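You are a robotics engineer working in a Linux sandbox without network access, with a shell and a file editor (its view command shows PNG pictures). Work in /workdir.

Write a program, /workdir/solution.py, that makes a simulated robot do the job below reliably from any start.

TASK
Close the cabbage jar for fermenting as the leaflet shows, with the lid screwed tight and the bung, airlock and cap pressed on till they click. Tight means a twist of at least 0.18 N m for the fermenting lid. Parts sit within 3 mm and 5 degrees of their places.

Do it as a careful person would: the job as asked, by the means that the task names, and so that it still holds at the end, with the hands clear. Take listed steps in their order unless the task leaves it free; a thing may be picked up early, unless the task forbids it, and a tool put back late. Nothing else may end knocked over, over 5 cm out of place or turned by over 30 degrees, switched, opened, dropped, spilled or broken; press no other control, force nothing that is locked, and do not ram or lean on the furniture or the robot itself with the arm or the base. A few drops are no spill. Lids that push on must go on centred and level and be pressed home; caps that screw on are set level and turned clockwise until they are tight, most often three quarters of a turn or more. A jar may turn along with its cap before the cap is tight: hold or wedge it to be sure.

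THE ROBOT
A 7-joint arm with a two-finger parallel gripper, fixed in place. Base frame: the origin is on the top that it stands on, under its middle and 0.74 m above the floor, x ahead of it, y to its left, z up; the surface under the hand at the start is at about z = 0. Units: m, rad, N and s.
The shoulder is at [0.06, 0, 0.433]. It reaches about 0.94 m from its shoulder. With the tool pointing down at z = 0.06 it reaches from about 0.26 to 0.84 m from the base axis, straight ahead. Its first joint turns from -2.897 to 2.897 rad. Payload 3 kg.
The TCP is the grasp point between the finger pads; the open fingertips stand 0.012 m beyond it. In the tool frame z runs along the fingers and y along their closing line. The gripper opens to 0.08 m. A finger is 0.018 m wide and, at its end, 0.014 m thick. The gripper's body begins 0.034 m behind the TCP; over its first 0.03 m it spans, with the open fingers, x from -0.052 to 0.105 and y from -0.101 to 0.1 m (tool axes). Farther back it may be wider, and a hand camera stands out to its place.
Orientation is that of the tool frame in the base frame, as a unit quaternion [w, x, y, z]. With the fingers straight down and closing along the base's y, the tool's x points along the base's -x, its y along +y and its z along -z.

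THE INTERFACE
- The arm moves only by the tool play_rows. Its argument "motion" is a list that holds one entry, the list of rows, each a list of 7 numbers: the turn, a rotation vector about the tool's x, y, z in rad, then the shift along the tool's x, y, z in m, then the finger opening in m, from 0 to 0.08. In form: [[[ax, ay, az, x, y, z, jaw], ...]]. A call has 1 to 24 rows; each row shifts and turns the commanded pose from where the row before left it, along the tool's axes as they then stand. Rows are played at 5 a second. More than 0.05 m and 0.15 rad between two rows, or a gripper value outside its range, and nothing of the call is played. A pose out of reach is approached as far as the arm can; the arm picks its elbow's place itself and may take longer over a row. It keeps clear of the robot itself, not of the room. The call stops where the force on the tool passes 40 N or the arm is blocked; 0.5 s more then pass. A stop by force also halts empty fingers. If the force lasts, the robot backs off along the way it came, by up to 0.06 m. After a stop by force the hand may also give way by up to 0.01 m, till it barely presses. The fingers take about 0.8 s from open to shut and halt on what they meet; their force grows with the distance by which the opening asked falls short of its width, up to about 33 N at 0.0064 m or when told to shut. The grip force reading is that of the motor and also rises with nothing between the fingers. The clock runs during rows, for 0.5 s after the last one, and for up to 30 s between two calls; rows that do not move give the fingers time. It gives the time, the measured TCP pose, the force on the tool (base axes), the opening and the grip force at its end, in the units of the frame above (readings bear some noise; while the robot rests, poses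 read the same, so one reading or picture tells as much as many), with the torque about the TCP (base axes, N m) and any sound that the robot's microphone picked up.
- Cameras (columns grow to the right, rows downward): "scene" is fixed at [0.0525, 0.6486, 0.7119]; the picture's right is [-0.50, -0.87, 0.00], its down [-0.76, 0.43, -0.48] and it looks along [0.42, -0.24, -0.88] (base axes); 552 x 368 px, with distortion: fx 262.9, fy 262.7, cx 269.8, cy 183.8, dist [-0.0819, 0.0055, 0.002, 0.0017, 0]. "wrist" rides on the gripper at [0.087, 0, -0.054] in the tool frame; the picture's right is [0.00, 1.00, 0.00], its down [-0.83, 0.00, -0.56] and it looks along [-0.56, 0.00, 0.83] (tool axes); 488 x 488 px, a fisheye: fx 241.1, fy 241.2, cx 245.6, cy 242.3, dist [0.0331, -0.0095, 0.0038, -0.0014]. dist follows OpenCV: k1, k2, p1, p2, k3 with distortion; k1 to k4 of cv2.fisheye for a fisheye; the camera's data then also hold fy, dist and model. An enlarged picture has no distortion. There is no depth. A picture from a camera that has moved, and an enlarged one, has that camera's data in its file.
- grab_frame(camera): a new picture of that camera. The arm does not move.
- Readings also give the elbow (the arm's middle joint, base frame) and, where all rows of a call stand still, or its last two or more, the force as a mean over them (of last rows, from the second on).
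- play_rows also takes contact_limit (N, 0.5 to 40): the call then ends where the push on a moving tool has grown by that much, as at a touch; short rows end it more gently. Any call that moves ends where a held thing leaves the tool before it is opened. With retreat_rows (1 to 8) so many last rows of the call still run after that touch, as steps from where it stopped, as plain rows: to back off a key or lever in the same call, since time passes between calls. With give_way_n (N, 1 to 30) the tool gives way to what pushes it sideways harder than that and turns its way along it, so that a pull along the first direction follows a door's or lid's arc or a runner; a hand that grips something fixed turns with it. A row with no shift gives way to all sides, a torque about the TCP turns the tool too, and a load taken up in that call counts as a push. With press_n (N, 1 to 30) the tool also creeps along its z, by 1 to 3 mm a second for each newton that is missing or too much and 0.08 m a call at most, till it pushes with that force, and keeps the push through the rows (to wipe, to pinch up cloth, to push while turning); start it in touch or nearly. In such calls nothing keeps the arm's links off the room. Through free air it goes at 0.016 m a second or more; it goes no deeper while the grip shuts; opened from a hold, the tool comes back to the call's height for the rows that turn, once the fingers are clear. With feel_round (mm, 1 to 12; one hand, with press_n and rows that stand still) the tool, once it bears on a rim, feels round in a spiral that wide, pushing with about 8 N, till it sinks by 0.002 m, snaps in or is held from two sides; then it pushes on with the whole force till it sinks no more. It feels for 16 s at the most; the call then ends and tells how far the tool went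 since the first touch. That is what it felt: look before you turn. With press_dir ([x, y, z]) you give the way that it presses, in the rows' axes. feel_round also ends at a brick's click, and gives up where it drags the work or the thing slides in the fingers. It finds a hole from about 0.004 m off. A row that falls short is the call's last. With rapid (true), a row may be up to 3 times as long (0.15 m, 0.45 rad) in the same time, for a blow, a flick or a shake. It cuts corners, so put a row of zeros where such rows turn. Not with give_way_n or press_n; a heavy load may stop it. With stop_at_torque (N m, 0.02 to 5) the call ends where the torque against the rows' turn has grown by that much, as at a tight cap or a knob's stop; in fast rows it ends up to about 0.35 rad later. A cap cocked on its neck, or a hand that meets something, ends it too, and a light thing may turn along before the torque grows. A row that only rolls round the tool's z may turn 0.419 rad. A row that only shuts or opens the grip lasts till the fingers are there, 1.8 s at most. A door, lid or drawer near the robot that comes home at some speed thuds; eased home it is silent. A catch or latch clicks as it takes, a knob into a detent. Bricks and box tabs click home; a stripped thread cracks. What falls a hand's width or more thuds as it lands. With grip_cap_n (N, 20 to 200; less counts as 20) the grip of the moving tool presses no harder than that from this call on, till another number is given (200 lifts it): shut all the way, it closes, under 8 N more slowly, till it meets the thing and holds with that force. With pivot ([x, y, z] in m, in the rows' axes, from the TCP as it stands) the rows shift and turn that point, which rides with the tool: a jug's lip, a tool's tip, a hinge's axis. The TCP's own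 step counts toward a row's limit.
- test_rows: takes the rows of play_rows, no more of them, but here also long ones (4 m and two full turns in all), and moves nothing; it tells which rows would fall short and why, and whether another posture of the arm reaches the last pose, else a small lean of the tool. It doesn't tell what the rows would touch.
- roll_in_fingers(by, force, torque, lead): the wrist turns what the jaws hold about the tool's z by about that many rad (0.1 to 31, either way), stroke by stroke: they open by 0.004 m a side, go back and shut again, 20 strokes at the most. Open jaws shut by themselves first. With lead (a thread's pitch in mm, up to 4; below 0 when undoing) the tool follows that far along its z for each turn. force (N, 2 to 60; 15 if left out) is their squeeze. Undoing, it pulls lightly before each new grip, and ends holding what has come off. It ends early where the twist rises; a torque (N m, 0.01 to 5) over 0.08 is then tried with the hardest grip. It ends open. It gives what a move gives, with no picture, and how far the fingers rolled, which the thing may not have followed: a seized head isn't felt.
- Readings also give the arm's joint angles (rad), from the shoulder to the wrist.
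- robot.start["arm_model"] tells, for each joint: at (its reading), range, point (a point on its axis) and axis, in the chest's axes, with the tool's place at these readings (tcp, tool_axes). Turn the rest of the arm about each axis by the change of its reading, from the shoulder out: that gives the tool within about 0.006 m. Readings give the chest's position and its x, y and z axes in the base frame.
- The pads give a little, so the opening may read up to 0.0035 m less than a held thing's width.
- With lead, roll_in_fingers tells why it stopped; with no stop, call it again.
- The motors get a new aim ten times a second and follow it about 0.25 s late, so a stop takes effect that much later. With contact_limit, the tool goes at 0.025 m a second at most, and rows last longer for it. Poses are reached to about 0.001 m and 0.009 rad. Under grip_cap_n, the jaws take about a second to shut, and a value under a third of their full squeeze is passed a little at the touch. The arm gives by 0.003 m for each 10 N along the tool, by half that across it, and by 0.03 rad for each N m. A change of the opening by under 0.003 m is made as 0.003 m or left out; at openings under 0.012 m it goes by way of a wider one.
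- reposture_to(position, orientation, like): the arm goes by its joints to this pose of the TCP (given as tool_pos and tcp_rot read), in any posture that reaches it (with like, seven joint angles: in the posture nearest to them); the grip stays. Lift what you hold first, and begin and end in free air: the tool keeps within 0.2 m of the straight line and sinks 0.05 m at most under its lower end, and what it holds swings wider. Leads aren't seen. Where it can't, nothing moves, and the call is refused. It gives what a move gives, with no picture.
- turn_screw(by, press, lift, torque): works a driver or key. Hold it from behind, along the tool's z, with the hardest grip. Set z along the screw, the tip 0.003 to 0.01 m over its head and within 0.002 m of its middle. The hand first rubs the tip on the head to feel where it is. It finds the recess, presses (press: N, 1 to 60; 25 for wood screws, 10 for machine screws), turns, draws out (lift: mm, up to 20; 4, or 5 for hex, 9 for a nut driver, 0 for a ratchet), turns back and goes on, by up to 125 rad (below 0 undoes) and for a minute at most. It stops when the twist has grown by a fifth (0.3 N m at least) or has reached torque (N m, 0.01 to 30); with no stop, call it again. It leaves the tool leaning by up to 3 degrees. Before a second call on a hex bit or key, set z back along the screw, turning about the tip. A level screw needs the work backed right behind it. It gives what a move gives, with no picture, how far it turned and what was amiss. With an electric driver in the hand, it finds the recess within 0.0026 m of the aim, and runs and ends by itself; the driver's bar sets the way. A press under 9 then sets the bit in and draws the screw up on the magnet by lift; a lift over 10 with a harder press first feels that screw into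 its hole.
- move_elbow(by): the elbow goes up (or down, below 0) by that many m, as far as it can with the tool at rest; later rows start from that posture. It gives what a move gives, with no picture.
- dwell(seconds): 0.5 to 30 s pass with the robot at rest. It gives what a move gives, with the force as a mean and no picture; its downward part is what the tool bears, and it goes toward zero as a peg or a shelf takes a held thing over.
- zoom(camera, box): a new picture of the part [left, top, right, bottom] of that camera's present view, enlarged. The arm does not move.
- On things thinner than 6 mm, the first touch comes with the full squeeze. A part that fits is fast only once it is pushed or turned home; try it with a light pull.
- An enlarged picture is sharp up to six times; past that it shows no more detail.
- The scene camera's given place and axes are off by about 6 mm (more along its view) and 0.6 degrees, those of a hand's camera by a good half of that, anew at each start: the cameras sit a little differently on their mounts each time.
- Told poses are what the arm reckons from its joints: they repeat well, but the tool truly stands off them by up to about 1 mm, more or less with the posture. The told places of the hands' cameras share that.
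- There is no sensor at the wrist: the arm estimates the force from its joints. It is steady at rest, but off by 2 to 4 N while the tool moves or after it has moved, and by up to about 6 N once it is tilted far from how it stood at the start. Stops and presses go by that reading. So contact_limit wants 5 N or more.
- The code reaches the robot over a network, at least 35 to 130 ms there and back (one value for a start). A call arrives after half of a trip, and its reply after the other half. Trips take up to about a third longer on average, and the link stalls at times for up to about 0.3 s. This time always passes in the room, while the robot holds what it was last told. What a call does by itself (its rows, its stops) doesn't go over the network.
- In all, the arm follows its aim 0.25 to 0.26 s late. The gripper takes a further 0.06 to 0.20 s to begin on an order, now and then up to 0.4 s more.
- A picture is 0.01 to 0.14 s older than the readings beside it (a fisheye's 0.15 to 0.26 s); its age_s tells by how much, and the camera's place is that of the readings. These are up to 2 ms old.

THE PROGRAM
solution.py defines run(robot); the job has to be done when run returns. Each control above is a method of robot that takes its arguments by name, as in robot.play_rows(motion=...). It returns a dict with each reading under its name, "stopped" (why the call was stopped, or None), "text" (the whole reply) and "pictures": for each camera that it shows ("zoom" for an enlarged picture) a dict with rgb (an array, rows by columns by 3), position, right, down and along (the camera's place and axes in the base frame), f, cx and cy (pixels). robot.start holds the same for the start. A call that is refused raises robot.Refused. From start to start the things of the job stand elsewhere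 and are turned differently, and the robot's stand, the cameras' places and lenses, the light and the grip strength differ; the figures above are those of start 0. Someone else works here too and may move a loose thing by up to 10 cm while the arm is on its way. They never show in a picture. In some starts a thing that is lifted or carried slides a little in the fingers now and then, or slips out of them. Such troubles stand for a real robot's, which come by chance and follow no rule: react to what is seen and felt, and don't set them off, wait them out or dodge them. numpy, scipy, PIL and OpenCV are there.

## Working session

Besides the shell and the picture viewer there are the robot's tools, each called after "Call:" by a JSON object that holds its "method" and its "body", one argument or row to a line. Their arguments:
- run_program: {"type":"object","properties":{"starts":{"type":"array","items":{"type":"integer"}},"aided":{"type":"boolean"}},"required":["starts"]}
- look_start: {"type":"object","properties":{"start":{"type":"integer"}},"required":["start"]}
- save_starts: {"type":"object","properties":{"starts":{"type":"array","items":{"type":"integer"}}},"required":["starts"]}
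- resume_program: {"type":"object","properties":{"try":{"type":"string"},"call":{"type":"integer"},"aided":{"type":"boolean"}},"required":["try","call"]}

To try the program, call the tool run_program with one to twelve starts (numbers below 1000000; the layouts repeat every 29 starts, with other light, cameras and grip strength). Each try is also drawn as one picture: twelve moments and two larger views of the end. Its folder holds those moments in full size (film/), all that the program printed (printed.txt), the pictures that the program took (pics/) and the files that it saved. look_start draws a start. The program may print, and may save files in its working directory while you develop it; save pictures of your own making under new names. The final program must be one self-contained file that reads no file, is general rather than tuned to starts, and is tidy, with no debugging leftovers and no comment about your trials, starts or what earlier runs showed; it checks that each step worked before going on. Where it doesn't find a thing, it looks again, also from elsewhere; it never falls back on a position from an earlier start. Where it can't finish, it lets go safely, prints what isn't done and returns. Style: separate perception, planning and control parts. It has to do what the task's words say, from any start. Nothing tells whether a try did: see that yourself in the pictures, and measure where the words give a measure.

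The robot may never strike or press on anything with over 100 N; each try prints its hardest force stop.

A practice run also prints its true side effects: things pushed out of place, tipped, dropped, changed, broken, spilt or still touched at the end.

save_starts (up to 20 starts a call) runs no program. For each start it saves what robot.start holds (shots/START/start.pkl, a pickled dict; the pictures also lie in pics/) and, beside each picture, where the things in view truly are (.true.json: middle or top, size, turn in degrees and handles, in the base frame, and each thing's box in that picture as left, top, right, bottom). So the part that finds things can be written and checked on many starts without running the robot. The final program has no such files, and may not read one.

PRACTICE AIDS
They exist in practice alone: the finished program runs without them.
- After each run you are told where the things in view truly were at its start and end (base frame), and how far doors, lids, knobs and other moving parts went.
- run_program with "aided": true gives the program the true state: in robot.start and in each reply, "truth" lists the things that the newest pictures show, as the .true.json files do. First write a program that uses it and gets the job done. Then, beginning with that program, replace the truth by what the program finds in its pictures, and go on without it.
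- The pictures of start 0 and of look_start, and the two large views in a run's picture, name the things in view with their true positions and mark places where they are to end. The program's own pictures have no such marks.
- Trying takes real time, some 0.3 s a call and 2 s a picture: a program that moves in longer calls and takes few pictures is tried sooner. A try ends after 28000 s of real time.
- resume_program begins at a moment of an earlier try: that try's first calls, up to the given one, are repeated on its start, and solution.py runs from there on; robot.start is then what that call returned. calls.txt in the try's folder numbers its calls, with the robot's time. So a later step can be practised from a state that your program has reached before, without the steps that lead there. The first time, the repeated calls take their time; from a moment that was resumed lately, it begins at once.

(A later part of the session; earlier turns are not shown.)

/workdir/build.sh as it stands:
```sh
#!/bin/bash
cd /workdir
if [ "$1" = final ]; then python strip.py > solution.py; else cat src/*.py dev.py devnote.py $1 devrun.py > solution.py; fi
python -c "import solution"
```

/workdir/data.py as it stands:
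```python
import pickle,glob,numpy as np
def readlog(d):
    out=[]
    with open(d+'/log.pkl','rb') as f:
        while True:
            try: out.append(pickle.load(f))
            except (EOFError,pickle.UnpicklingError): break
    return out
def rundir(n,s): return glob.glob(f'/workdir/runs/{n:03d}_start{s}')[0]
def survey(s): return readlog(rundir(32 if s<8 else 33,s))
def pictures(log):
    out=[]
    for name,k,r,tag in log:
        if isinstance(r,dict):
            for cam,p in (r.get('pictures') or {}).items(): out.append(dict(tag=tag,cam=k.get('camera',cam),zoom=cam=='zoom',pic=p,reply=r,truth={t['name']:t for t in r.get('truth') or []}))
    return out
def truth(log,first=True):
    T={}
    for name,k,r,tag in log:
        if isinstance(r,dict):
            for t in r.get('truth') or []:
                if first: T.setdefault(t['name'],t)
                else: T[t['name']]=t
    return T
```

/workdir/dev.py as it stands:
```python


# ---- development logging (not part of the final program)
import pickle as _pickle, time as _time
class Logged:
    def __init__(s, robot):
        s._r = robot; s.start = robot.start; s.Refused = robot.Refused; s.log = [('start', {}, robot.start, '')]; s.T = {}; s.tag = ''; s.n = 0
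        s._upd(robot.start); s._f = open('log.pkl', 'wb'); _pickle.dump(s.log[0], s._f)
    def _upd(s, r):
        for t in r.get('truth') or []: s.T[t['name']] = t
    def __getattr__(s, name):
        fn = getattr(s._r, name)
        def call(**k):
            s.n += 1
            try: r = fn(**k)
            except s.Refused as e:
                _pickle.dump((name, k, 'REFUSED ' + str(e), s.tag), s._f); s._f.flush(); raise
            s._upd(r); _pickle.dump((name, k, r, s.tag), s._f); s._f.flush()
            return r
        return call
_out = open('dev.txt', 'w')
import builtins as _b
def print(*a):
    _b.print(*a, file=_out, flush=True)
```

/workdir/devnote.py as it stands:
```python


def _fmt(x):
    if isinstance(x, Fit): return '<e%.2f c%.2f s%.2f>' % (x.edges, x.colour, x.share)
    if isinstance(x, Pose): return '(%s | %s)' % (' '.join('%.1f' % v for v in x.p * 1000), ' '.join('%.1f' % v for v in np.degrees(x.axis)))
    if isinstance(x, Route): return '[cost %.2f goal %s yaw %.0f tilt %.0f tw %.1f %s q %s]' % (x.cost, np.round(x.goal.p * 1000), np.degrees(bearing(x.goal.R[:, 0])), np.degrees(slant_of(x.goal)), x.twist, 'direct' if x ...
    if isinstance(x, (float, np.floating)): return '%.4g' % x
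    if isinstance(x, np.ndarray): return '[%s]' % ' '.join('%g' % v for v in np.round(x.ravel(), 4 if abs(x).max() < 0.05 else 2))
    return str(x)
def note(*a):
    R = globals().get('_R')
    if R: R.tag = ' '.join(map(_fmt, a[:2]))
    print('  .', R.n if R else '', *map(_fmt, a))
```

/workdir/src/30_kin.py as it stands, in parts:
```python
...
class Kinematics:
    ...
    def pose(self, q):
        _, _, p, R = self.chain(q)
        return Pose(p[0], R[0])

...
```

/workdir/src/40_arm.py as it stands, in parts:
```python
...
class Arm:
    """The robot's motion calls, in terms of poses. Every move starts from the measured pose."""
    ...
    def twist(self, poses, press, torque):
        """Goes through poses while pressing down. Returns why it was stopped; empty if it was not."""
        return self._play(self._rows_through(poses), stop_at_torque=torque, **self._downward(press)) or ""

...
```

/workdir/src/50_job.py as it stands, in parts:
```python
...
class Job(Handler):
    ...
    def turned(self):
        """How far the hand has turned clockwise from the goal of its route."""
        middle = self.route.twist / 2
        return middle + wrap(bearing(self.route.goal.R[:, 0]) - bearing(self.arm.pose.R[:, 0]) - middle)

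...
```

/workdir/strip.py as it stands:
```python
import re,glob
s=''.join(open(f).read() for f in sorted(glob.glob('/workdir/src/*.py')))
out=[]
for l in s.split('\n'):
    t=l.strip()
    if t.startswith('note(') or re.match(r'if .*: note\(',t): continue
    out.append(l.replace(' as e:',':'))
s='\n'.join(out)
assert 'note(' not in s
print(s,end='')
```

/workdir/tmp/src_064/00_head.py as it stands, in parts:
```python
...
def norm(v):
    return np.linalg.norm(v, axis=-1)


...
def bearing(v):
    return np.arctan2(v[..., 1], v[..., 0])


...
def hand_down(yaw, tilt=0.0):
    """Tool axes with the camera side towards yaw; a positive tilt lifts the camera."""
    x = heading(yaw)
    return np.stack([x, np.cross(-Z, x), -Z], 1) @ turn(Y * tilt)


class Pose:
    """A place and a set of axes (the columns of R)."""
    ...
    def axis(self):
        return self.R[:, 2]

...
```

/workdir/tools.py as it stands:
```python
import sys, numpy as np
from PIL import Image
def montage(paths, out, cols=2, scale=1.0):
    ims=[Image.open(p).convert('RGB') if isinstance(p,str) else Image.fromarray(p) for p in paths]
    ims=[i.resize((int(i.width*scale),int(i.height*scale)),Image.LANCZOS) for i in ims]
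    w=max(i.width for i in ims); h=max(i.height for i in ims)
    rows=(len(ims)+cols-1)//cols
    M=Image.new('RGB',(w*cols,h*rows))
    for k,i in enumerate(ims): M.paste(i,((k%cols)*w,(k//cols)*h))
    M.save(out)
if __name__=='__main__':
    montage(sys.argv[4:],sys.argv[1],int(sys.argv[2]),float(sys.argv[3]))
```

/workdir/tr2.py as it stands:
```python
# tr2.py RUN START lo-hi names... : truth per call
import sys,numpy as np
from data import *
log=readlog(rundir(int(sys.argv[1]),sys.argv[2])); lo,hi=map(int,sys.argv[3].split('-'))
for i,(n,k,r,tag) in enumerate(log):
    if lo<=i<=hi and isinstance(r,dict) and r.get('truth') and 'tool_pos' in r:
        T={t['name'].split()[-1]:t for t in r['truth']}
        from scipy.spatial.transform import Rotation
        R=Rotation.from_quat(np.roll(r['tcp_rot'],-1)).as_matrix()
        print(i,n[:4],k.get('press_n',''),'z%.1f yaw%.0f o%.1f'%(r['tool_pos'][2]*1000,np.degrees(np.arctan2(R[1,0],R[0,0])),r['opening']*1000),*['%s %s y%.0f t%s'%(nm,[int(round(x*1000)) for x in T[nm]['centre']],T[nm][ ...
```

```bash
cd /workdir && cat ev.py; cat > t55.py <<'EOF'
import glob,sys,numpy as np
from data import *
for d in sorted(glob.glob('runs/0[4-9]*_start*')):
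    if int(d[5:8])<int(sys.argv[1]): continue
    try: log=readlog(d)
    except Exception: continue
    def T(i): 
        r=log[i][2]; return {t['name']:t for t in (r.get('truth') or [])} if isinstance(r,dict) else {}
    last=None; n_hold=0
    for i,(n,k,r,tag) in enumerate(log):
        if not isinstance(r,dict) or 'tool_pos' not in r: continue
        if 'left the tool' in (r.get('stopped') or ''):
            j=i-1
            while j>0 and not (isinstance(log[j][2],dict) and 'tool_pos' in log[j][2]): j-=1
            p0=np.array(log[j][2]['tool_pos']); A=T(j)
            c=sorted(A,key=lambda nm:np.linalg.norm(np.array(A[nm]['centre'])-p0))
            if not c: continue
            nm=c[0]
            g=j
            while g>0 and not (log[g][3] or '').startswith('gripped'): g-=1
            while g>0 and (log[g][3] or '').startswith('gripped'): g-=1
            while g>0 and not (isinstance(log[g][2],dict) and 'time' in log[g][2]): g-=1
            after=[T(m)[nm] for m in range(i,min(i+7,len(log))) if nm in T(m)]
            e=after[-1] if after else None
            print(d[5:],i,n[:4],nm[-7:],'t+%.1f..%.1f'%(log[j][2]['time']-log[g][2]['time'],r['time']-log[g][2]['time']),'hand z %.0f->%.0f'%(p0[2]*1000,r['tool_pos'][2]*1000),'f%.0f'%log[j][2]['grasp_force'],e and 'ends %.0f mm off, z%.0f tilt %s'%(1000*np.linalg.norm((np.array(e['centre'])-r['tool_pos'])[:2]),e['centre'][2]*1000,e['tilt']))
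EOF
python t55.py 50 | grep -v "bung.*z1[78]"
```

```text
# ev.py RUN... : third-party moves and slips in aided runs
import sys,glob,numpy as np
from data import *
for run in sys.argv[1:]:
  for d in sorted(glob.glob('runs/%03d_start*'%int(run))):
    try: log=readlog(d)
    except Exception as e: continue
    last={}; prev=None
    for i,(n,k,r,tag) in enumerate(log):
        if not(isinstance(r,dict) and r.get('truth') and 'tool_pos' in r): continue
        for t in r['truth']:
            nm=t['name']; c=np.array(t['centre'])
            if nm in last:
                c0,t0,h0=last[nm]
                held0=np.linalg.norm(c0-h0)<0.06; held=np.linalg.norm(c-r['tool_pos'])<0.06
                if not held0 and not held and np.linalg.norm(c-c0)>0.01: print(d[5:],i,'MOVED',nm,np.round(c0*1000),np.round(c*1000),'tilt',t0,t.get('tilt'),'hand',np.round(np.array(r['tool_pos'])*1000),tag[:25])
                if 'left the tool' in (r.get('stopped') or '') and held0: print(d[5:],i,'SLIP ',nm,np.round(c0*1000),np.round(c*1000),'tilt',t0,t.get('tilt'),'hand',np.round(np.array(r['tool_pos'])*1000),n)
            last[nm]=(c,t.get('tilt'),np.array(r['tool_pos']))
056_start6 314 play airlock t+1.4..4.1 hand z 56->344 f36 ends 130 mm off, z17 tilt 90
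056_start9 206 play er bung t+42.6..43.7 hand z 26->27 f0 ends 110 mm off, z220 tilt 0
056_start9 264 play airlock t+11.9..13.5 hand z 347->229 f22 ends 109 mm off, z17 tilt 90
056_start9 292 play airlock t+1.4..3.9 hand z 72->342 f19 ends 136 mm off, z17 tilt 90
056_start9 446 play ck bell t+1.5..3.6 hand z 89->303 f22 ends 210 mm off, z11 tilt 89
057_start8 181 play er bung t+38.6..39.4 hand z 28->37 f6 ends 0 mm off, z11 tilt 0
059_start13 291 play airlock t+50.6..51.9 hand z 18->56 f26 ends 27 mm off, z17 tilt 90
059_start14 243 play er bung t+48.7..49.9 hand z 25->25 f0 ends 110 mm off, z219 tilt 1
059_start9 275 play airlock t+14.1..15.2 hand z 119->87 f19 ends 44 mm off, z40 tilt 180
063_start10 38 play er disc t+74.5..75.8 hand z 42->95 f39 ends 5 mm off, z25 tilt 0
063_start10 293 play er bung t+42.3..43.8 hand z 26->26 f0 ends 235 mm off, z220 tilt 1
063_start11 41 repo er disc t+3.7..7.5 hand z 345->388 f33 ends 67 mm off, z25 tilt 0
063_start2 216 play er bung t+54.0..55.3 hand z 27->27 f0 ends 104 mm off, z220 tilt 0
063_start9 198 play er bung t+51.4..52.1 hand z 25->35 f2 ends 1 mm off, z11 tilt 0
064_start30 243 play airlock t+2.0..4.0 hand z 73->255 f20 ends 91 mm off, z17 tilt 90
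064_start30 290 play airlock t+1.4..2.7 hand z 56->177 f26 ends 17 mm off, z17 tilt 90
064_start33 232 play er bung t+33.4..34.5 hand z 25->25 f0 ends 267 mm off, z220 tilt 0
064_start37 75 play  weight t+1.3..3.6 hand z 97->325 f43 ends 7 mm off, z20 tilt 0
064_start37 167 play ing lid t+54.7..55.9 hand z 41->94 f43 ends 5 mm off, z21 tilt 0
066_start31 253 play airlock t+9.6..11.4 hand z 347->190 f16 ends 108 mm off, z17 tilt 90
066_start31 281 play airlock t+51.2..52.8 hand z 19->63 f17 ends 5 mm off, z17 tilt 90
066_start43 277 play airlock t+7.9..9.5 hand z 348->186 f28 ends 574 mm off, z-723 tilt 90
066_start58 155 play ing lid t+60.0..61.5 hand z 41->96 f35 ends 9 mm off, z21 tilt 0
066_start59 243 play airlock t+56.8..58.9 hand z 16->73 f21 ends 119 mm off, z17 tilt 90
066_start60 38 play er disc t+73.1..74.4 hand z 41->94 f35 ends 1 mm off, z25 tilt 0
066_start60 142 repo im seal t+3.9..5.5 hand z 342->364 f35 ends 44 mm off, z6 tilt 180
066_start60 268 play im seal t+106.3..107.9 hand z 345->203 f35 ends 38 mm off, z6 tilt 180
066_start60 655 play im seal t+104.1..105.9 hand z 345->150 f35 ends 7 mm off, z6 tilt 180
066_start62 269 play er bung t+89.1..90.2 hand z 27->28 f0 ends 296 mm off, z99 tilt 0
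```

```bash
cd /workdir && cat > x9.py <<'EOF'

def run(robot):
    arm = Arm(robot); arm.jaw = 0.0
    p0 = arm.pose
    def show(tag, s):
        r = arm.reading; t = [x for x in r.get('truth', []) if 'lid' in x['name']]
        print(tag, 'yaw %.0f' % np.degrees(bearing(arm.pose.R[:, 0])), np.round((arm.pose.p - p0.p) * 1000, 1), 'ax', np.round(arm.pose.axis[:2], 3), r['wrist_force'], r['torque'], np.round(arm.joints, 2), t and t[0]['centre'][2], (s or '')[:70])
    for k in range(9):
        here = arm.pose
        base = Pose(here.p, hand_down(bearing(here.R[:, 0])))
        poses = [base.turned(-Z * 0.1 * i) for i in range(1, 6)]
        show(k, arm.twist(poses, 6, 0.4))
EOF
./build.sh "x9.py"
```

```text
(no output)
```

Call:
{"method": "resume_program", "body": {
  "try": "066_start31",
  "call": 161,
  "aided": true
}}

```text
start 31: the program ran to its end; ended at 298 s after 9 calls; force stops 1, the hardest at 71 N; side effects: kr lid is still touched; picture: runs/067_start31/film.png
truly, at the start (base frame, m): follower disc middle [0.267, 0.198, 0.025], turned 116.0 degrees; stoneware weight middle [0.461, 0.13, 0.02], turned 91.0 degrees; rim seal middle [0.508, 0.396, 0.006], turned 141.0 degrees; airlock bell middle [0.236, 0.061, 0.016], turned 141.0 degrees; fermenting lid middle [0.684, 0.139, 0.021], turned 58.0 degrees; rubber bung middle [0.404, -0.094, 0.011], turned -161.0 degrees; airlock middle [0.449, -0.117, 0.017], turned 62.0 degrees; airlock cap middle [0.239, -0.223, 0.008], turned -160.0 degrees; leaflet middle [0.65, -0.168, 0.133], turned -130.0 degrees; cabbage jar middle [0.364, 0.004, 0.079], turned -135.0 degrees
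truly, at the end (base frame, m): follower disc middle [0.364, 0.004, 0.12], turned 81.0 degrees; stoneware weight middle [0.364, 0.004, 0.119], turned 56.0 degrees; airlock bell middle [0.236, 0.061, 0.016], turned 141.0 degrees; fermenting lid middle [0.364, 0.004, 0.155], turned 51.0 degrees; rubber bung middle [0.404, -0.094, 0.011], turned -161.0 degrees; airlock middle [0.449, -0.117, 0.017], turned 62.0 degrees; airlock cap middle [0.239, -0.223, 0.008], turned -160.0 degrees; cabbage jar middle [0.364, 0.004, 0.079], turned -140.0 degrees; leaflet middle [0.65, -0.168, 0.133], turned -130.0 degrees; drying block middle [0.12, -0.219, 0.011], turned -135.0 degrees
3 yaw -100 [-1.1  0.1 -2.8] ax [-0.001  0.002] [-5.3, -3.6, 16.2] [0.15, 0.01, -0.15] [ 0.53 -0.01 -0.53  3.01
4 yaw -128 [-1.6  0.1 -3.2] ax [-0.002 -0.001] [2.6, -2.2, -7.0] [-0.06, -0.08, -0.11] [ 0.51 -0.01 -0.51  3.0
5 yaw -157 [-1.1  0.4 -3.7] ax [0. 0.] [0.0, -0.9, 1.4] [0.17, -0.02, -0.07] [ 0.5  -0.01 -0.49  3.01 -0.03  0
6 yaw 175 [-0.8  0.3 -5.6] ax [-0.    -0.004] [1.7, 2.8, -2.1] [0.35, -0.3, -0.04] [ 0.48  0.   -0.47  3.   -0
7 yaw 173 [-0.7  0.4 -6.4] ax [0.008 0.002] [2.6, -6.3, 1.5] [-0.43, 0.2, -0.11] [ 0.48  0.01 -0.46  3.01  0.0
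8 yaw 145 [-0.4  1.  -6.7] ax [ 0.003 -0.016] [6.0, 1.8, -22.4] [0.16, 0.1, -0.04] [ 0.49  0.01 -0.49  3.   -0
```

```bash
cd /workdir && cut -c1-260 runs/067_start31/dev.txt; python tr2.py 67 31 0-12 lid jar | cut -c1-150
```

```text
0 yaw -14 [-1.   0.  -0.7] ax [0.001 0.006] [-1.4, 0.5, 2.7] [0.27, 0.03, -0.03] [ 0.61 -0.03 -0.63  3.01 -0.08  0.16 -2.84] 0.158 
1 yaw -42 [-0.8  0.1 -2. ] ax [ 0.006 -0.002] [-6.1, -6.5, 20.5] [0.08, 0.24, -0.18] [ 0.58 -0.02 -0.59  3.01 -0.09  0.14 -2.33] 0.158 
2 yaw -71 [-1.   0.1 -2.4] ax [-0.001 -0.002] [2.6, -4.1, -1.5] [0.4, -0.25, -0.14] [ 0.55 -0.02 -0.56  3.01 -0.08  0.15 -1.84] 0.157 
3 yaw -100 [-1.1  0.1 -2.8] ax [-0.001  0.002] [-5.3, -3.6, 16.2] [0.15, 0.01, -0.15] [ 0.53 -0.01 -0.53  3.01 -0.04  0.15 -1.37] 0.157 
4 yaw -128 [-1.6  0.1 -3.2] ax [-0.002 -0.001] [2.6, -2.2, -7.0] [-0.06, -0.08, -0.11] [ 0.51 -0.01 -0.51  3.01 -0.05  0.14 -0.86] 0.156 
5 yaw -157 [-1.1  0.4 -3.7] ax [0. 0.] [0.0, -0.9, 1.4] [0.17, -0.02, -0.07] [ 0.5  -0.01 -0.49  3.01 -0.03  0.14 -0.37] 0.156 
6 yaw 175 [-0.8  0.3 -5.6] ax [-0.    -0.004] [1.7, 2.8, -2.1] [0.35, -0.3, -0.04] [ 0.48  0.   -0.47  3.   -0.02  0.13  0.12] 0.156 
7 yaw 173 [-0.7  0.4 -6.4] ax [0.008 0.002] [2.6, -6.3, 1.5] [-0.43, 0.2, -0.11] [ 0.48  0.01 -0.46  3.01  0.03  0.12  0.11] 0.156 stopped in row 2: the force on the tool passed its limit at 71 N (the 
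8 yaw 145 [-0.4  1.  -6.7] ax [ 0.003 -0.016] [6.0, 1.8, -22.4] [0.16, 0.1, -0.04] [ 0.49  0.01 -0.49  3.   -0.09  0.13  0.7 ] 0.156 
  . 9 cpu 0.0384
0 star  z177.9 yaw15 o44.5 lid [364, 3, 158] y-78 t0 jar [364, 3, 79] y-135 t0 
1 play 6 z177.2 yaw-14 o44.5 lid [364, 4, 158] y-106 t0 jar [363, 3, 79] y-137 t0 
2 play 6 z175.9 yaw-42 o44.4 lid [364, 4, 158] y-135 t0 jar [364, 4, 79] y-138 t0 
3 play 6 z175.5 yaw-71 o44.4 lid [364, 4, 157] y-164 t0 jar [364, 4, 79] y-138 t0 
4 play 6 z175.1 yaw-100 o44.4 lid [364, 4, 157] y168 t0 jar [364, 4, 79] y-138 t0 
5 play 6 z174.7 yaw-128 o44.4 lid [364, 3, 156] y139 t0 jar [364, 4, 79] y-138 t0 
6 play 6 z174.2 yaw-157 o44.5 lid [364, 4, 156] y110 t0 jar [364, 4, 79] y-138 t0 
7 play 6 z172.3 yaw175 o44.7 lid [364, 4, 156] y81 t0 jar [364, 4, 79] y-139 t0 
8 play 6 z171.5 yaw173 o44.6 lid [364, 4, 156] y79 t0 jar [364, 4, 79] y-139 t0 
9 play 6 z171.2 yaw145 o44.5 lid [364, 4, 156] y51 t0 jar [364, 4, 79] y-140 t0 
```

View /workdir/runs/067_start31/film.png

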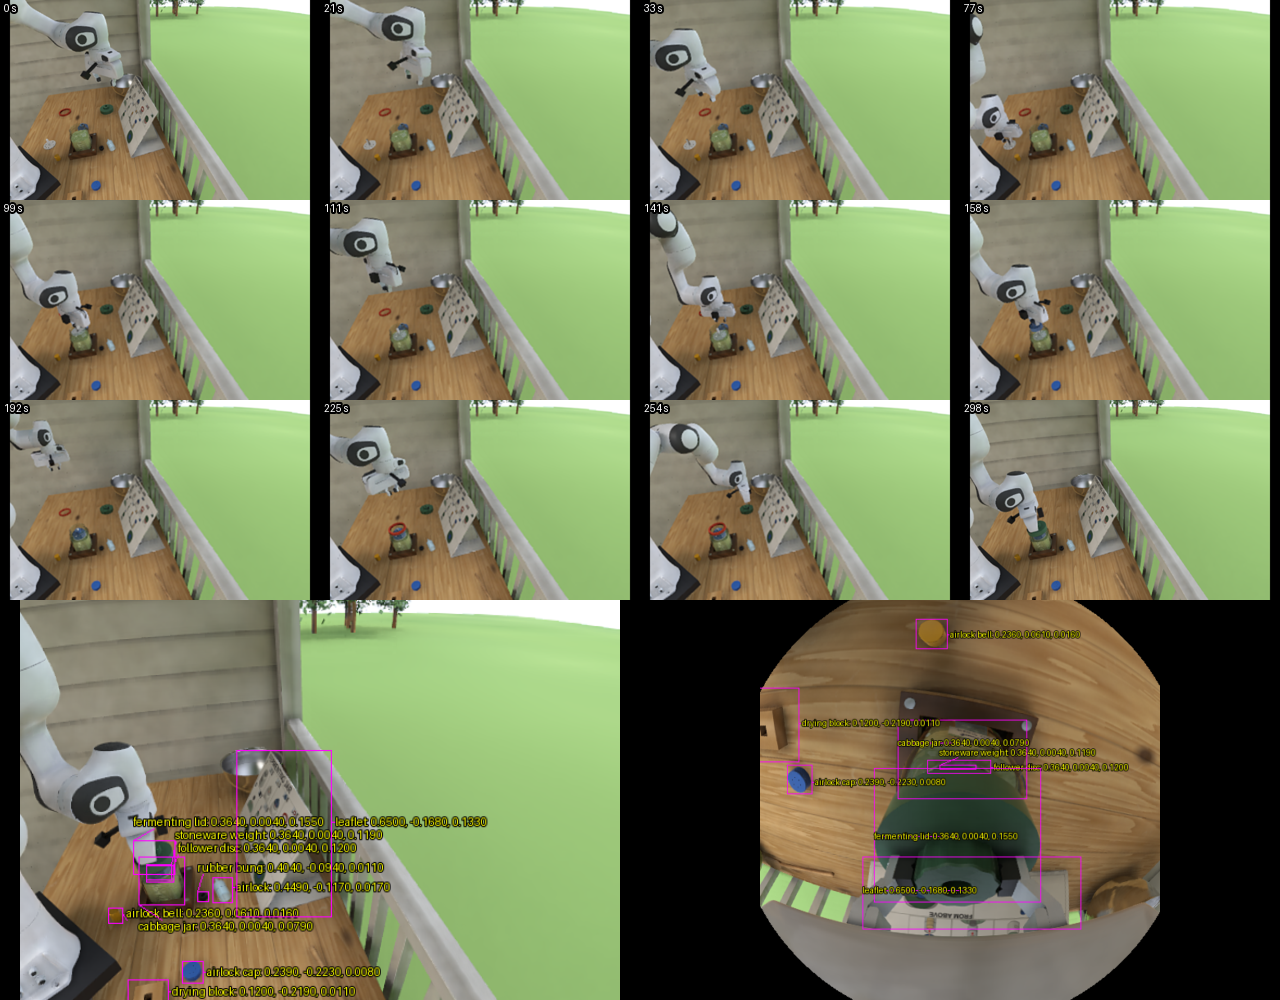

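```bash
cd /workdir && cat > t56.py <<'EOF'
import glob,sys,numpy as np
from data import *
for d in sorted(glob.glob('runs/0[5-9]*_start*')):
    if int(d[5:8])<int(sys.argv[1]): continue
    try: log=readlog(d)
    except Exception: continue
    out=[];tot=0;prev=None
    for i,(n,k,r,tag) in enumerate(log):
        if not isinstance(r,dict) or 'tool_pos' not in r: continue
        T={t['name'].split()[-1]:t for t in r.get('truth') or []}
        if 'lid' not in T or 'jar' not in T: continue
        a=T['lid']['yaw']-T['jar']['yaw']; z=T['lid']['centre'][2]*1000
        if 'stop_at_torque' in k:
            if not out: out.append('%d/%.0f(%.1f)'%(0,prev[1],prev[2]-prev[1]))
            tot+=(prev[0]-a+20)%360-20
            out.append('%d/%.0f(%.1f,%.0fN)'%(tot,z,r['tool_pos'][2]*1000-z,r['wrist_force'][2]))
        prev=(a,z,r['tool_pos'][2]*1000)
    if out: print(d[5:],*out)
EOF
python t56.py 63 | cut -c1-250
```

```text
063_start10 0/158(22.0) 59/158(21.2,13N) 119/157(21.0,8N) 178/156(21.0,9N) 238/155(21.8,14N) 299/154(21.8,0N) 359/154(20.7,8N) 419/153(21.2,5N) 509/152(20.3,6N) 563/151(20.5,1N) 563/151(20.4,1N)
063_start11 0/158(19.1) 134/157(18.6,7N) 269/155(18.6,6N) 298/154(19.2,4N) 433/152(19.3,7N) 547/151(18.0,3N) 547/151(17.9,1N)
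063_start2 0/158(21.1) 134/157(19.9,5N) 266/155(19.9,21N) 297/154(20.6,11N) 432/152(20.2,0N) 505/151(19.1,-1N) 530/151(18.3,4N) 546/151(17.8,-0N)
063_start9 0/158(19.5) 133/157(18.5,5N) 267/155(18.6,4N) 298/154(19.2,5N) 432/152(19.4,8N) 450/152(19.2,1N) 503/151(19.3,4N) 546/151(18.8,1N) 548/151(18.8,2N)
064_start29 0/158(19.4) 132/157(18.4,6N) 267/155(18.5,4N) 298/154(19.0,8N) 434/152(19.0,3N) 547/151(17.8,-1N) 546/151(15.9,-2N) 547/151(15.8,-1N)
064_start30 0/158(20.7) 136/156(21.0,7N) 270/155(19.8,5N) 301/154(20.4,7N) 436/152(20.1,6N) 548/151(19.2,-1N) 549/151(19.2,-1N)
064_start33 0/158(19.9) 135/157(18.8,-0N) 270/155(18.6,1N) 300/154(19.1,4N) 435/152(19.4,9N) 547/151(18.4,-1N) 547/151(18.2,-1N)
064_start34 0/159(20.2) 134/157(20.1,7N) 149/156(20.8,4N) 284/154(20.6,5N) 298/154(20.4,3N) 432/152(20.1,7N) 448/152(19.9,2N) 547/151(18.9,1N) 547/151(18.8,1N)
064_start35 0/158(20.2) 135/157(19.4,6N) 271/155(19.1,3N) 302/154(19.3,5N) 438/152(20.1,6N) 547/151(19.1,-1N) 547/151(19.1,1N)
064_start36 0/159(19.3) 134/157(19.3,7N) 268/155(19.6,5N) 299/154(20.2,5N) 434/152(19.6,4N) 547/151(18.8,1N) 547/151(18.8,1N)
064_start37 0/158(19.7) 135/157(18.8,7N) 270/155(18.8,6N) 301/154(19.8,1N) 436/152(19.5,6N) 549/151(18.8,1N) 549/151(18.7,1N)
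065_start31 0/158(19.8) 135/157(19.1,2N) 268/155(19.1,2N) 298/154(19.6,9N) 433/152(19.8,6N) 544/151(17.9,2N) 547/151(17.3,1N)
065_start37 0/158(20.0) 135/157(19.4,3N) 270/155(19.2,6N) 300/154(20.1,5N) 435/152(20.2,6N) 548/151(19.4,-0N) 548/151(19.4,0N)
065_start38 0/158(31.7) 134/157(30.9,3N) 268/155(30.7,4N) 299/154(31.3,7N) 433/152(31.6,4N) 547/151(30.4,2N) 547/151(30.4,0N)
065_start40 0/158(18.6) 135/157(18.0,6N) 270/155(18.0,5N) 299/154(18.8,6N) 433/152(19.1,5N) 548/151(17.7,-2N) 548/151(17.7,-1N)
065_start41 0/158(19.9) 135/157(19.2,7N) 268/155(19.3,3N) 298/154(19.9,2N) 432/152(20.0,4N) 548/151(19.0,1N) 548/151(18.9,0N)
066_start31 0/158(19.8) 133/157(16.9,2N) 220/156(15.4,-10N) 352/154(17.8,5N) 486/152(16.8,-2N) 517/151(17.2,1N) 547/151(18.0,7N) 547/151(17.9,3N)
066_start39 0/158(20.8) 89/157(20.7,2N) 179/156(20.4,8N) 270/155(20.2,5N) 360/153(20.1,6N) 449/152(20.7,6N) 540/151(20.5,4N) 548/151(20.2,1N) 548/151(20.2,0N)
066_start42 0/158(20.5) 133/157(19.4,3N) 268/155(19.7,6N) 299/154(20.2,5N) 434/152(20.7,5N) 545/151(19.5,2N) 546/151(19.5,7N)
066_start43 0/158(19.9) 134/157(18.9,6N) 269/155(18.9,8N) 299/154(19.5,5N) 434/152(19.4,6N) 548/151(18.3,2N) 548/151(18.3,4N)
066_start58 0/158(20.2) 135/156(20.1,6N) 269/155(19.3,5N) 300/154(19.6,6N) 433/152(19.6,5N) 547/151(18.8,-1N) 547/151(18.7,-2N)
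066_start59 0/159(19.4) 135/156(20.0,5N) 270/155(19.4,5N) 301/154(20.0,7N) 434/152(19.3,5N) 548/151(18.3,0N) 548/151(18.3,0N)
066_start62 0/158(28.5) 135/157(27.9,5N) 269/155(27.8,3N) 301/154(28.3,5N) 435/152(27.0,5N) 547/151(25.6,1N) 547/151(25.6,1N)
067_start31 0/158(19.9) 26/158(19.2,3N) 54/158(17.9,20N) 83/157(18.5,-2N) 111/157(18.1,16N) 140/156(18.7,-7N) 169/156(18.2,1N) 197/156(16.3,-2N) 199/156(15.5,2N) 226/156(15.2,-22N)
```

```bash
cd /workdir && cat sh.py; cat dv.py | head -60; python - <<'EOF'
from data import *
from PIL import Image
log=readlog(rundir(66,'60'))
ims=[log[i][2]['pictures']['zoom']['rgb'] for i in (135,154,281,411) ]
print([i.shape for i in ims])
Image.fromarray(np.concatenate([np.concatenate(ims[:2],1),np.concatenate(ims[2:],1)],0)).save('tmp/m1.png')
EOF
```

```text
# usage: sh.py RUN START call[,call..] [scale] : montage of the pictures taken at these calls (or 'z' for all zooms, 'w' all wide)
import sys,cv2,numpy as np
from data import *
from tools import montage
log=readlog(rundir(int(sys.argv[1]),sys.argv[2])); ims=[]; sel=sys.argv[3]
lo,hi=(map(int,sel[1:].split('-')) if sel[0] in 'zwa' and len(sel)>1 else (0,9999))
for i,(n,k,r,tag) in enumerate(log):
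    if isinstance(r,dict) and r.get('pictures') and ((sel[0] in 'za' and n=='zoom' or sel[0] in 'wa' and n=='grab_frame') and lo<=i<=hi or str(i) in sel.split(',')):
        im=list(r['pictures'].values())[0]['rgb'].copy(); cv2.putText(im,str(i),(5,25),0,0.9,(255,255,255),4); cv2.putText(im,str(i),(5,25),0,0.9,(0,0,0),2); ims.append(im)
sc=float(sys.argv[4]) if len(sys.argv)>4 else 0.7
montage(ims,'tmp/m1.png',min(len(ims),int(1900/(ims[0].shape[1]*sc))),sc)
import importlib,subprocess,sys,glob,numpy as np,cv2,time
from data import *
from tools import montage
import os,tempfile; _d=tempfile.mkdtemp(dir='/workdir/tmp',prefix='lib'); import atexit,shutil; atexit.register(shutil.rmtree,_d)
open(_d+'/lib.py','w').write(''.join(open(f).read() for f in sorted(glob.glob('/workdir/src/*.py')))+open('/workdir/devnote.py').read())
sys.path.insert(0,_d)
import lib as S
from lib import *
NAME={DISC:'follower disc',WEIGHT:'stoneware weight',SEAL:'rim seal',LID:'fermenting lid',BUNG:'rubber bung',AIRLOCK:'airlock',BELL:'airlock bell',CAP:'airlock cap'}
def toolpose(r): return Pose(r['tool_pos'],Rotation.from_quat(np.roll(r['tcp_rot'],-1)).as_matrix())
def views(log):
    cams={'wrist':Camera(),'scene':Camera()}; out=[]; last=None
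    for n,(name,k,r,tag) in enumerate(log):
        if not isinstance(r,dict): continue
        if 'tool_pos' in r: last=r
        for cam,p in (r.get('pictures') or {}).items():
            c=k.get('camera','wrist' if cam=='zoom' else cam); t=toolpose(last)
            hand=[s.moved(t) for s in (HAND_BODY[:2] if c=='wrist' else HAND_BODY)+fingers(last['opening'])]
            v=View(p,cams[c],hand); v.tag=tag; v.n=n; v.cam=c; v.zoom=cam=='zoom'; v.reading=t; v.opening=last['opening']; v.truth={t['name']:t for t in r.get('truth') or []}
            if not v.zoom: v.learn_wood()
            out.append(v)
    return out
def overlay(v,items,scale=1,crop=None,text=''):
    im=v.rgb.copy(); o=np.zeros(2)
    if crop is not None:
        c=v.project(crop[0]); h=crop[1]/v.pixel_size(crop[0]); scale=crop[2]/(2*h); o=c-h
        im=cv2.warpAffine(im,np.array([[scale,0,-o[0]*scale],[0,scale,-o[1]*scale]]),(crop[2],crop[2]),flags=cv2.INTER_CUBIC)
    elif scale!=1: im=cv2.warpAffine(im,np.array([[scale,0,0],[0,scale,0.]]),tuple((v.size*scale).astype(int).tolist()),flags=cv2.INTER_CUBIC)
    for it in items:
        ol=Outline(v,*it)
        for p,b in zip(ol.pixels,ol.border): cv2.circle(im,tuple(np.round((p-o)*scale).astype(int).tolist()),1,(255,0,255) if b else (0,255,255),-1)
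    if text: cv2.putText(im,text,(3,14),0,0.45,(255,255,255),3); cv2.putText(im,text,(3,14),0,0.45,(0,0,0),1)
    return im
def calibrated(run,s):
    log=readlog(rundir(run,s)); V=views(log); import re as _re
    txt=open(rundir(run,s)+'/dev.txt').read(); m=_re.search(r'holder \((\S+) (\S+) (\S+) .*\[(.*)\]',txt)
    V[1].camera.error=np.array(m.group(4).split(),float)
    return log,V,mm(*map(float,m.groups()[:3]))
[(488, 488, 3), (488, 488, 3), (488, 488, 3), (488, 488, 3)]
```

View /workdir/tmp/m1.png

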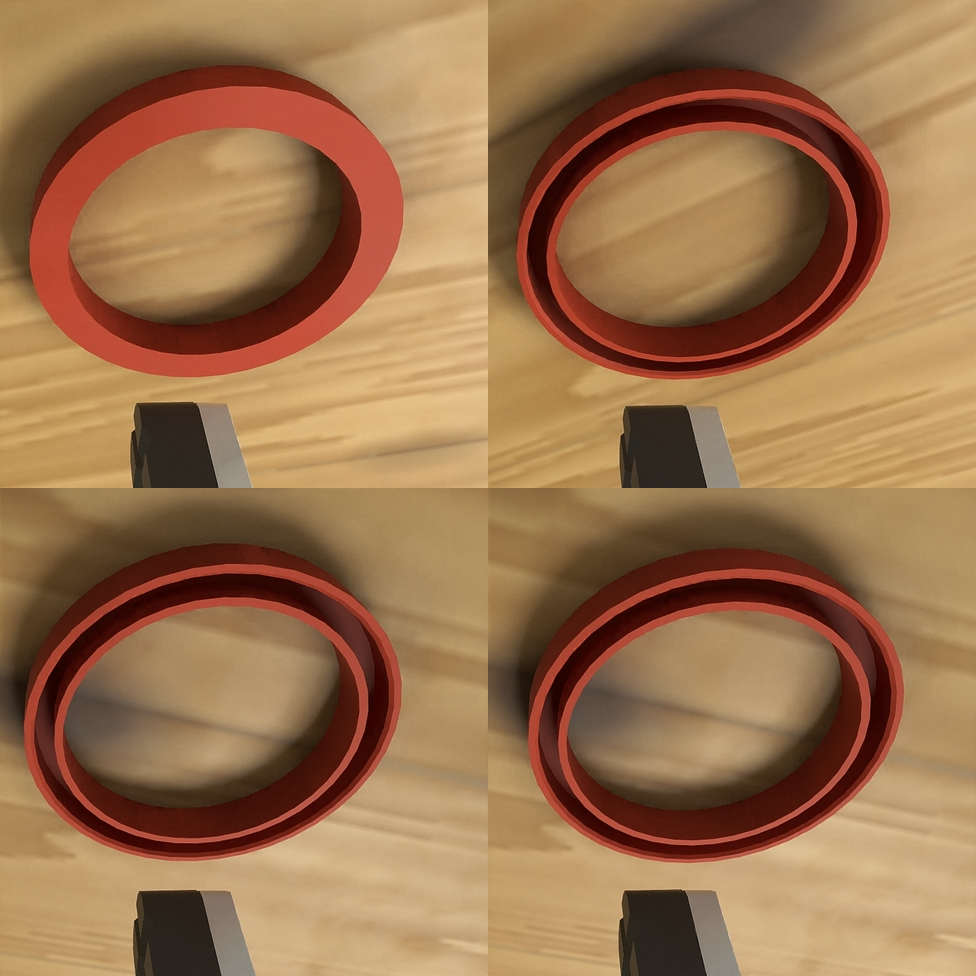

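```bash
cd /workdir && cat src/20_see.py
```

```text
# ======================================================================================
# Perception
# ======================================================================================

class Camera:
    """What this start has taught about a camera: its mounting error and its colour cast."""

    def __init__(self):
        self.error = np.zeros(6)
        self.wood_seen = []

    @property
    def wood(self):
        return np.median(self.wood_seen, 0) if self.wood_seen else np.array([0.24, -0.45, 4.95])


class View:
    """A picture with its geometry. hand lists the robot's own solids in front of it."""

    def __init__(self, picture, camera, hand=()):
        self.camera, self.hand = camera, list(hand)
        axes = np.transpose([picture["right"], picture["down"], picture["along"]])
        self.told = Pose(picture["position"], Rotation.from_matrix(axes).as_matrix())
        self.focal = np.array([picture["f"], picture.get("fy", picture["f"])], float)
        self.centre = np.array([picture["cx"], picture["cy"]], float)
        self.fisheye = picture.get("model") == "fisheye"
        self.dist = np.array(picture.get("dist", np.zeros(5)), float)
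        self.rgb = np.ascontiguousarray(picture["rgb"], np.uint8)
        self.size = np.array(self.rgb.shape[1::-1])
        red, green, blue = np.moveaxis(np.log(cv2.GaussianBlur(
            self.rgb.astype(np.float32), (0, 0), 0.6) + 6), 2, 0)
        self.tint = np.stack([red - green, blue - green, green], -1)
        self.cache = {}

    def learn_wood(self):
        woody = ((self.tint > (0.12, -0.9, 4.0)) & (self.tint < (0.5, -0.22, 6.0))).all(-1)
        if woody.mean() > 0.05:
            self.camera.wood_seen.append(np.median(self.tint[woody], 0))

    def pose(self, error=None):
        error = self.camera.error if error is None else error
        return self.told @ Pose(error[:3], turn(error[3:]))

    @property
    def eye(self):
        return self.pose().p

    @property
    def tool(self):
        """The pose of the tool that carries the camera; steadier than the arm's own reading."""
        return self.told @ CAMERA.inverse()

    def unscreened(self):
        """This view, for looking at the hand itself."""
        view = copy.copy(self)
        view.hand = []
        return view

    def pixel_size(self, point):
        """The length at a point that one pixel spans."""
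        return norm(point - self.eye) / self.focal[0]

    def project(self, points, error=None):
        """Pixel coordinates; far outside the picture for points that the lens cannot see."""
        local = self.pose(error).local(points)
        across = np.maximum(norm(local[..., :2]), 1e-9)
        angle = np.arctan2(across, local[..., 2])
        if self.fisheye:
            bent = angle * np.polyval([*self.dist[::-1], 1], angle ** 2)
            plane = local[..., :2] * (bent / across)[..., None]
        else:
            plane = local[..., :2] / np.maximum(local[..., 2:], 1e-6)
            if self.dist.any():
                k1, k2, p1, p2, k3 = self.dist
                r2 = (plane ** 2).sum(-1, keepdims=True)
                plane = (plane * (1 + r2 * (k1 + r2 * (k2 + r2 * k3)) + 2 * (plane @ (p2, p1))[..., None])
                         + r2 * (p2, p1))
        return np.where((angle < 1.06)[..., None], plane * self.focal + self.centre, -1e4)

    def at_height(self, pixels, z):
        """The points at height z that the pixels look at (NaN above the horizon)."""
        plane = ((np.reshape(pixels, (-1, 2)) - self.centre) / self.focal)[:, None]
        undistort = cv2.fisheye.undistortPoints if self.fisheye else cv2.undistortPoints
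        plane = undistort(plane, np.eye(3), self.dist)[:, 0]
        pose = self.pose()
        rays = np.c_[plane, np.ones(len(plane))] @ pose.R.T
        length = np.where(rays[:, 2] < -0.05, (z - pose.p[2]) / np.minimum(rays[:, 2], -0.05), np.nan)
        return pose.p + rays * length[:, None]

    def contains(self, pixels, border=2):
        return ((pixels >= border) & (pixels <= self.size - 1 - border)).all(-1)

    def shows(self, points, screens=()):
        """Whether the points are in the picture, and behind neither the hand nor a screen."""
        shown, eye = self.contains(self.project(points)), self.eye
        for solid in [*self.hand, *screens]:
            shown &= ~solid.hides(points, eye)
        return shown

    def _cached(self, key, make):
        if key not in self.cache:
            self.cache[key] = make()
        return self.cache[key]

    def likeness(self, colour, blur=0):
        """How well each pixel matches a colour range, 0 to 1."""
        def make():
            if blur:
                return cv2.GaussianBlur(self.likeness(colour), (0, 0), blur)
            low, high = np.transpose(colour) + self.camera.wood
            depth = np.minimum(self.tint - low, high - self.tint) / (0.06, 0.08, 0.25)
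            return np.clip(depth + 0.5, 0, 1).min(-1).astype(np.float32)
        return self._cached((colour, blur), make)

    @property
    def lab(self):
        return self._cached("lab", lambda: cv2.GaussianBlur(
            cv2.cvtColor(self.rgb, cv2.COLOR_RGB2LAB) * np.float32([0.6, 1, 1]), (0, 0), 0.8))

    def edge_field(self, blur):
        """Saturated structure tensor (xx, xy, yy), spread out so that near misses score."""
        def make():
            if blur:
                return cv2.GaussianBlur(self.edge_field(0), (0, 0), blur) * np.float32(np.sqrt(blur))
            gx, gy = (cv2.Sobel(self.lab, -1, *order, scale=1 / 8) for order in ((1, 0), (0, 1)))
            tensor = np.stack([(a * b).sum(-1) for a, b in ((gx, gx), (gx, gy), (gy, gy))], -1)
            return tensor / (tensor[..., :1] + tensor[..., 2:] + 16)
        return self._cached(("edges", blur), make)

    def find_edges(self, pixels, normals, reach):
        """Offset along each normal to the best edge within reach, and that edge's contrast."""
        ticks = np.arange(-reach - 1.5, reach + 1.51, 0.5)
        line = pixels[:, None] + ticks[None, :, None] * normals[:, None]
        side = (normals[:, ::-1] * (1, -1))[:, None]
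        profile = sum(sample(self.lab, line + k * side) for k in (-1.5, 0, 1.5)) / 3
        step = norm(profile[:, 4:] - profile[:, :-4])
        before, here, after, ticks = step[:, :-2], step[:, 1:-1], step[:, 2:], ticks[3:-3]
        merit = (np.minimum(here, 20) * ((here >= before) & (here > after))
                 * np.exp(-0.5 * (ticks / (0.7 * reach)) ** 2))
        pick = np.arange(len(pixels)), merit.argmax(1)
        a, b, c = before[pick], here[pick], after[pick]
        offset = ticks[pick[1]] + 0.25 * (a - c) / np.minimum(a - 2 * b + c, -1e-6)
        found = merit[pick] > 0
        return np.where(found, offset, 0), np.where(found, b, 0)


def sample(image, pixels):
    """Bilinear lookup for any array of pixel coordinates; zero outside the picture."""
    points = np.reshape(pixels, (-1, 2)).astype(np.float32)
    padded = np.resize(points, (len(points) // 1024 + 1, 1024, 2))
    values = cv2.remap(image, padded, None, cv2.INTER_LINEAR).reshape(-1, *image.shape[2:])
    return values[:len(points)].reshape(*np.shape(pixels)[:-1], *image.shape[2:])


class Outline:
    """The points of a shape's edges that a view shows, in the shape's own frame."""

    def __init__(self, view, shape, pose, screens=()):
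        eye = pose.local(view.eye)
        lines = shape.lines + [line for solid in shape.solids for line in self._flanks(solid, eye)]
        points, tangents = (np.concatenate(column) for column in zip(*lines))
        sight = unit(eye - points)
        across = unit(np.cross(tangents, sight))
        way = np.linspace(0, 2, 81)[None, 1:, None] ** 2 * shape.size / 2 * sight[:, None]
        open_to_eye = distance(shape.solids, points[:, None] + way).min(1) > -3e-4
        through = np.concatenate([way, -way], 1)
        covered = [distance(shape.solids, (points + side * 0.0015 * across)[:, None] + through).min(1) < 0
                   for side in (1, -1)]
        across[covered[0]] *= -1
        border = covered[0] != covered[1]
        keep = open_to_eye & view.shows(pose @ points, screens)
        self.share = keep.sum() / max(open_to_eye.sum(), 1)
        self.view, self.colour, self.points, self.border = view, shape.colour, points[keep], border[keep]
        self.pixels = view.project(pose @ self.points)
        along = unit(view.project(pose @ (points + 1e-4 * tangents)[keep]) - self.pixels)
        outward = view.project(pose @ (points + 1e-4 * across)[keep]) - self.pixels
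        self.normals = along[:, ::-1] * (1, -1)
        self.normals *= np.where((self.normals * outward).sum(1) < 0, -1, 1)[:, None]

    @staticmethod
    def _flanks(solid, eye):
        if not isinstance(solid, Tube) or solid.half[2] < 0.0035 or norm(eye[:2]) < 1.05 * solid.radius:
            return []
        heights = np.linspace(-0.8, 0.8, int(solid.half[2] / 0.001))[:, None] * solid.half[2] * Z
        spread = np.arccos(solid.radius / norm(eye[:2]))
        return [(solid.pose @ (solid.radius * heading(bearing(eye) + side * spread) + heights),
                 np.tile(Z, (len(heights), 1))) for side in (1, -1)]

    def edge_score(self, pixels, blur):
        nx, ny = self.normals.T
        weights = np.stack([nx * nx, 2 * nx * ny, ny * ny], -1)
        return (sample(self.view.edge_field(blur), pixels) * weights).sum(-1).mean(-1)

    def colour_score(self, pixels, blur, depth):
        """The shape's colour just inside its border, less that just outside."""
        if self.colour is None or not self.border.any():
            return np.zeros(pixels.shape[:-2])
        likeness, pixels = self.view.likeness(self.colour, blur), pixels[..., self.border, :]
        step = depth * self.normals[self.border]
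        return (sample(likeness, pixels - step) - sample(likeness, pixels + step)).mean(-1)


@dataclass
class Fit:
    pose: Pose
    pixel: float           # size of a pixel at the shape
    edges: float = 0.0     # share of the outline that lies on an edge in the picture
    colour: float = 0.0    # contrast of the shape's colour across its border
    share: float = 0.0     # share of the outline that nothing hides

    @property
    def score(self):
        return (self.edges + self.colour) / 2


class Matcher:
    """Fits a shape to one or more views, starting from a guess.

    spread gives the guess's uncertainty as three shifts and three turns, in the given axes and
    about the given pivot; a zero holds that freedom fixed.
    """

    def __init__(self, views, shape, guess, spread, axes=None, pivot=None, screens=()):
        self.views, self.shape, self.screens = views, shape, screens
        self.frame = Pose(guess.p if pivot is None else pivot, axes)
        self.guess = self.frame.inverse() @ guess
        self.spread = np.array(spread, float)
        self.pixel = views[0].pixel_size(guess.p)
        self.state, self.merit = np.zeros(6), 0.0

    @property
    def pose(self):
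        change = self.state * self.spread
        return self.frame @ Pose(change[:3], turn(change[3:])) @ self.guess

    def _outlines(self):
        outlines = (Outline(view, self.shape, self.pose, self.screens) for view in self.views)
        return [outline for outline in outlines if len(outline.points) > 10]

    def _pixels(self, outline, states):
        change = states * self.spread
        points = (self.guess @ outline.points) @ turn(change[:, 3:]).transpose(0, 2, 1)
        return outline.view.project(self.frame @ (points + change[:, None, :3]))

    def _likeness(self, outline, states, blur):
        pixels = self._pixels(outline, states)
        return outline.edge_score(pixels, blur) + outline.colour_score(pixels, blur, 1.5 * blur)

    def _misses(self, outline, reach):
        """For each outline point: how it moves with the state, its nearest edge, and the contrast."""
        pixels = self._pixels(outline, self.state + np.r_[np.zeros((1, 6)), 0.01 * np.eye(6)])
        slopes = ((pixels[1:] - pixels[0]) * outline.normals).sum(-1).T / 0.01
        return slopes, *outline.view.find_edges(pixels[0], outline.normals, np.ceil(reach))

    def search(self):
        """Random search from coarse to fine, on colour and edges."""
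        stride = self.spread * np.repeat((1, self.shape.size / 2), 3) / self.pixel
        random, reach, outlines = np.random.default_rng(0), stride.max(), self._outlines()
        count = min(60 * 2 ** np.count_nonzero(stride > 0.2 * reach), 700)
        while reach > 0.7 and outlines:
            blur = 2 ** int(np.clip(np.log2(reach / 2), 0, 3))
            states = random.normal(size=(count, 6)) * np.minimum(1, reach / np.maximum(stride, 1e-9))
            states = self.state + states * (stride > 0) * (np.arange(count) > 0)[:, None]
            score = np.mean([self._likeness(outline, states, blur) for outline in outlines], 0)
            score -= 0.006 * (states ** 2).sum(1)
            self.state, self.merit = states[score.argmax()], score.max()
            reach /= 2.2
        return self

    def refine(self):
        """Robust least squares on the distances to the nearest edges."""
        slack = max(0.6, 1.5e-4 / self.pixel)
        for reach in (5 * slack, 3 * slack):
            outlines = self._outlines()
            for _ in range(3 if outlines else 0):
                misses = [self._misses(outline, reach) for outline in outlines]
                slopes, offset, contrast = map(np.concatenate, zip(*misses))
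                step = np.zeros(6)
                for _ in range(3):
                    weight = np.clip(contrast / 8, 0, 1) / (1 + ((offset - slopes @ step) / slack) ** 2)
                    weighted = slopes.T * weight * 40 / len(weight) / slack ** 2
                    step = np.linalg.solve(weighted @ slopes + np.eye(6), weighted @ offset - self.state)
                self.state = self.state + step
        return self

    def result(self):
        slack, ratings = max(1.0, 4e-4 / self.pixel), []
        for outline in self._outlines():
            offset, contrast = outline.view.find_edges(outline.pixels, outline.normals, np.ceil(2 * slack))
            ratings.append(((np.clip(contrast / 3 - 0.7, 0, 1) * (abs(offset) <= slack)).mean(),
                            outline.colour_score(outline.pixels, 0, max(1.5, 0.001 / self.pixel)), outline.share))
        return Fit(self.pose, self.pixel, *(np.mean(ratings, 0) if ratings else ()))


def match(*args, **options):
    return Matcher(*args, **options).search().refine().result()


def on_table(shift, turn_spread=0.0):
    """The spread of something that can only slide and turn on the table."""
    return (shift, shift, 0, 0, 0, turn_spread)


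def blobs(view, colour, z, area, wood_around=0.3):
    """Patches of a colour that have about the given area, if they lie at height z, and wood
    around them. Gives each one's place and the heading of its longest extent."""
    mask = cv2.morphologyEx((view.likeness(colour) > 0.5).astype(np.uint8), cv2.MORPH_CLOSE, np.ones((3, 3)))
    count, labels, stats, centres = cv2.connectedComponentsWithStats(mask)
    found = []
    for label, place in zip(range(1, count), view.at_height(centres, z)[1:]):
        if not norm(flat(place)) < 1.15:
            continue
        pixel = view.pixel_size(place)
        if stats[label, 4] < 8 or not 0.15 < stats[label, 4] * pixel ** 2 / area < 4:
            continue
        if not view.shows(place):
            continue
        rows, columns = np.nonzero(labels == label)
        pixels = np.c_[columns, rows].astype(np.float32)
        hull = cv2.convexHull(pixels)[:, 0]
        around = hull + unit(hull - centres[label]) * max(3, 0.008 / pixel)
        around = np.linspace(around, np.roll(around, 1, 0), 4).reshape(-1, 2)
        if sample(view.likeness(WOOD), around).mean() < wood_around:
            continue
        points = view.at_height(pixels[::len(pixels) // 300 + 1], z)
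        if np.isfinite(points).all():
            direction = np.linalg.eigh(np.cov(points.T))[1][:, -1]
            found.append((view.at_height((hull.min(0) + hull.max(0)) / 2, z)[0], bearing(direction)))
    return found
```

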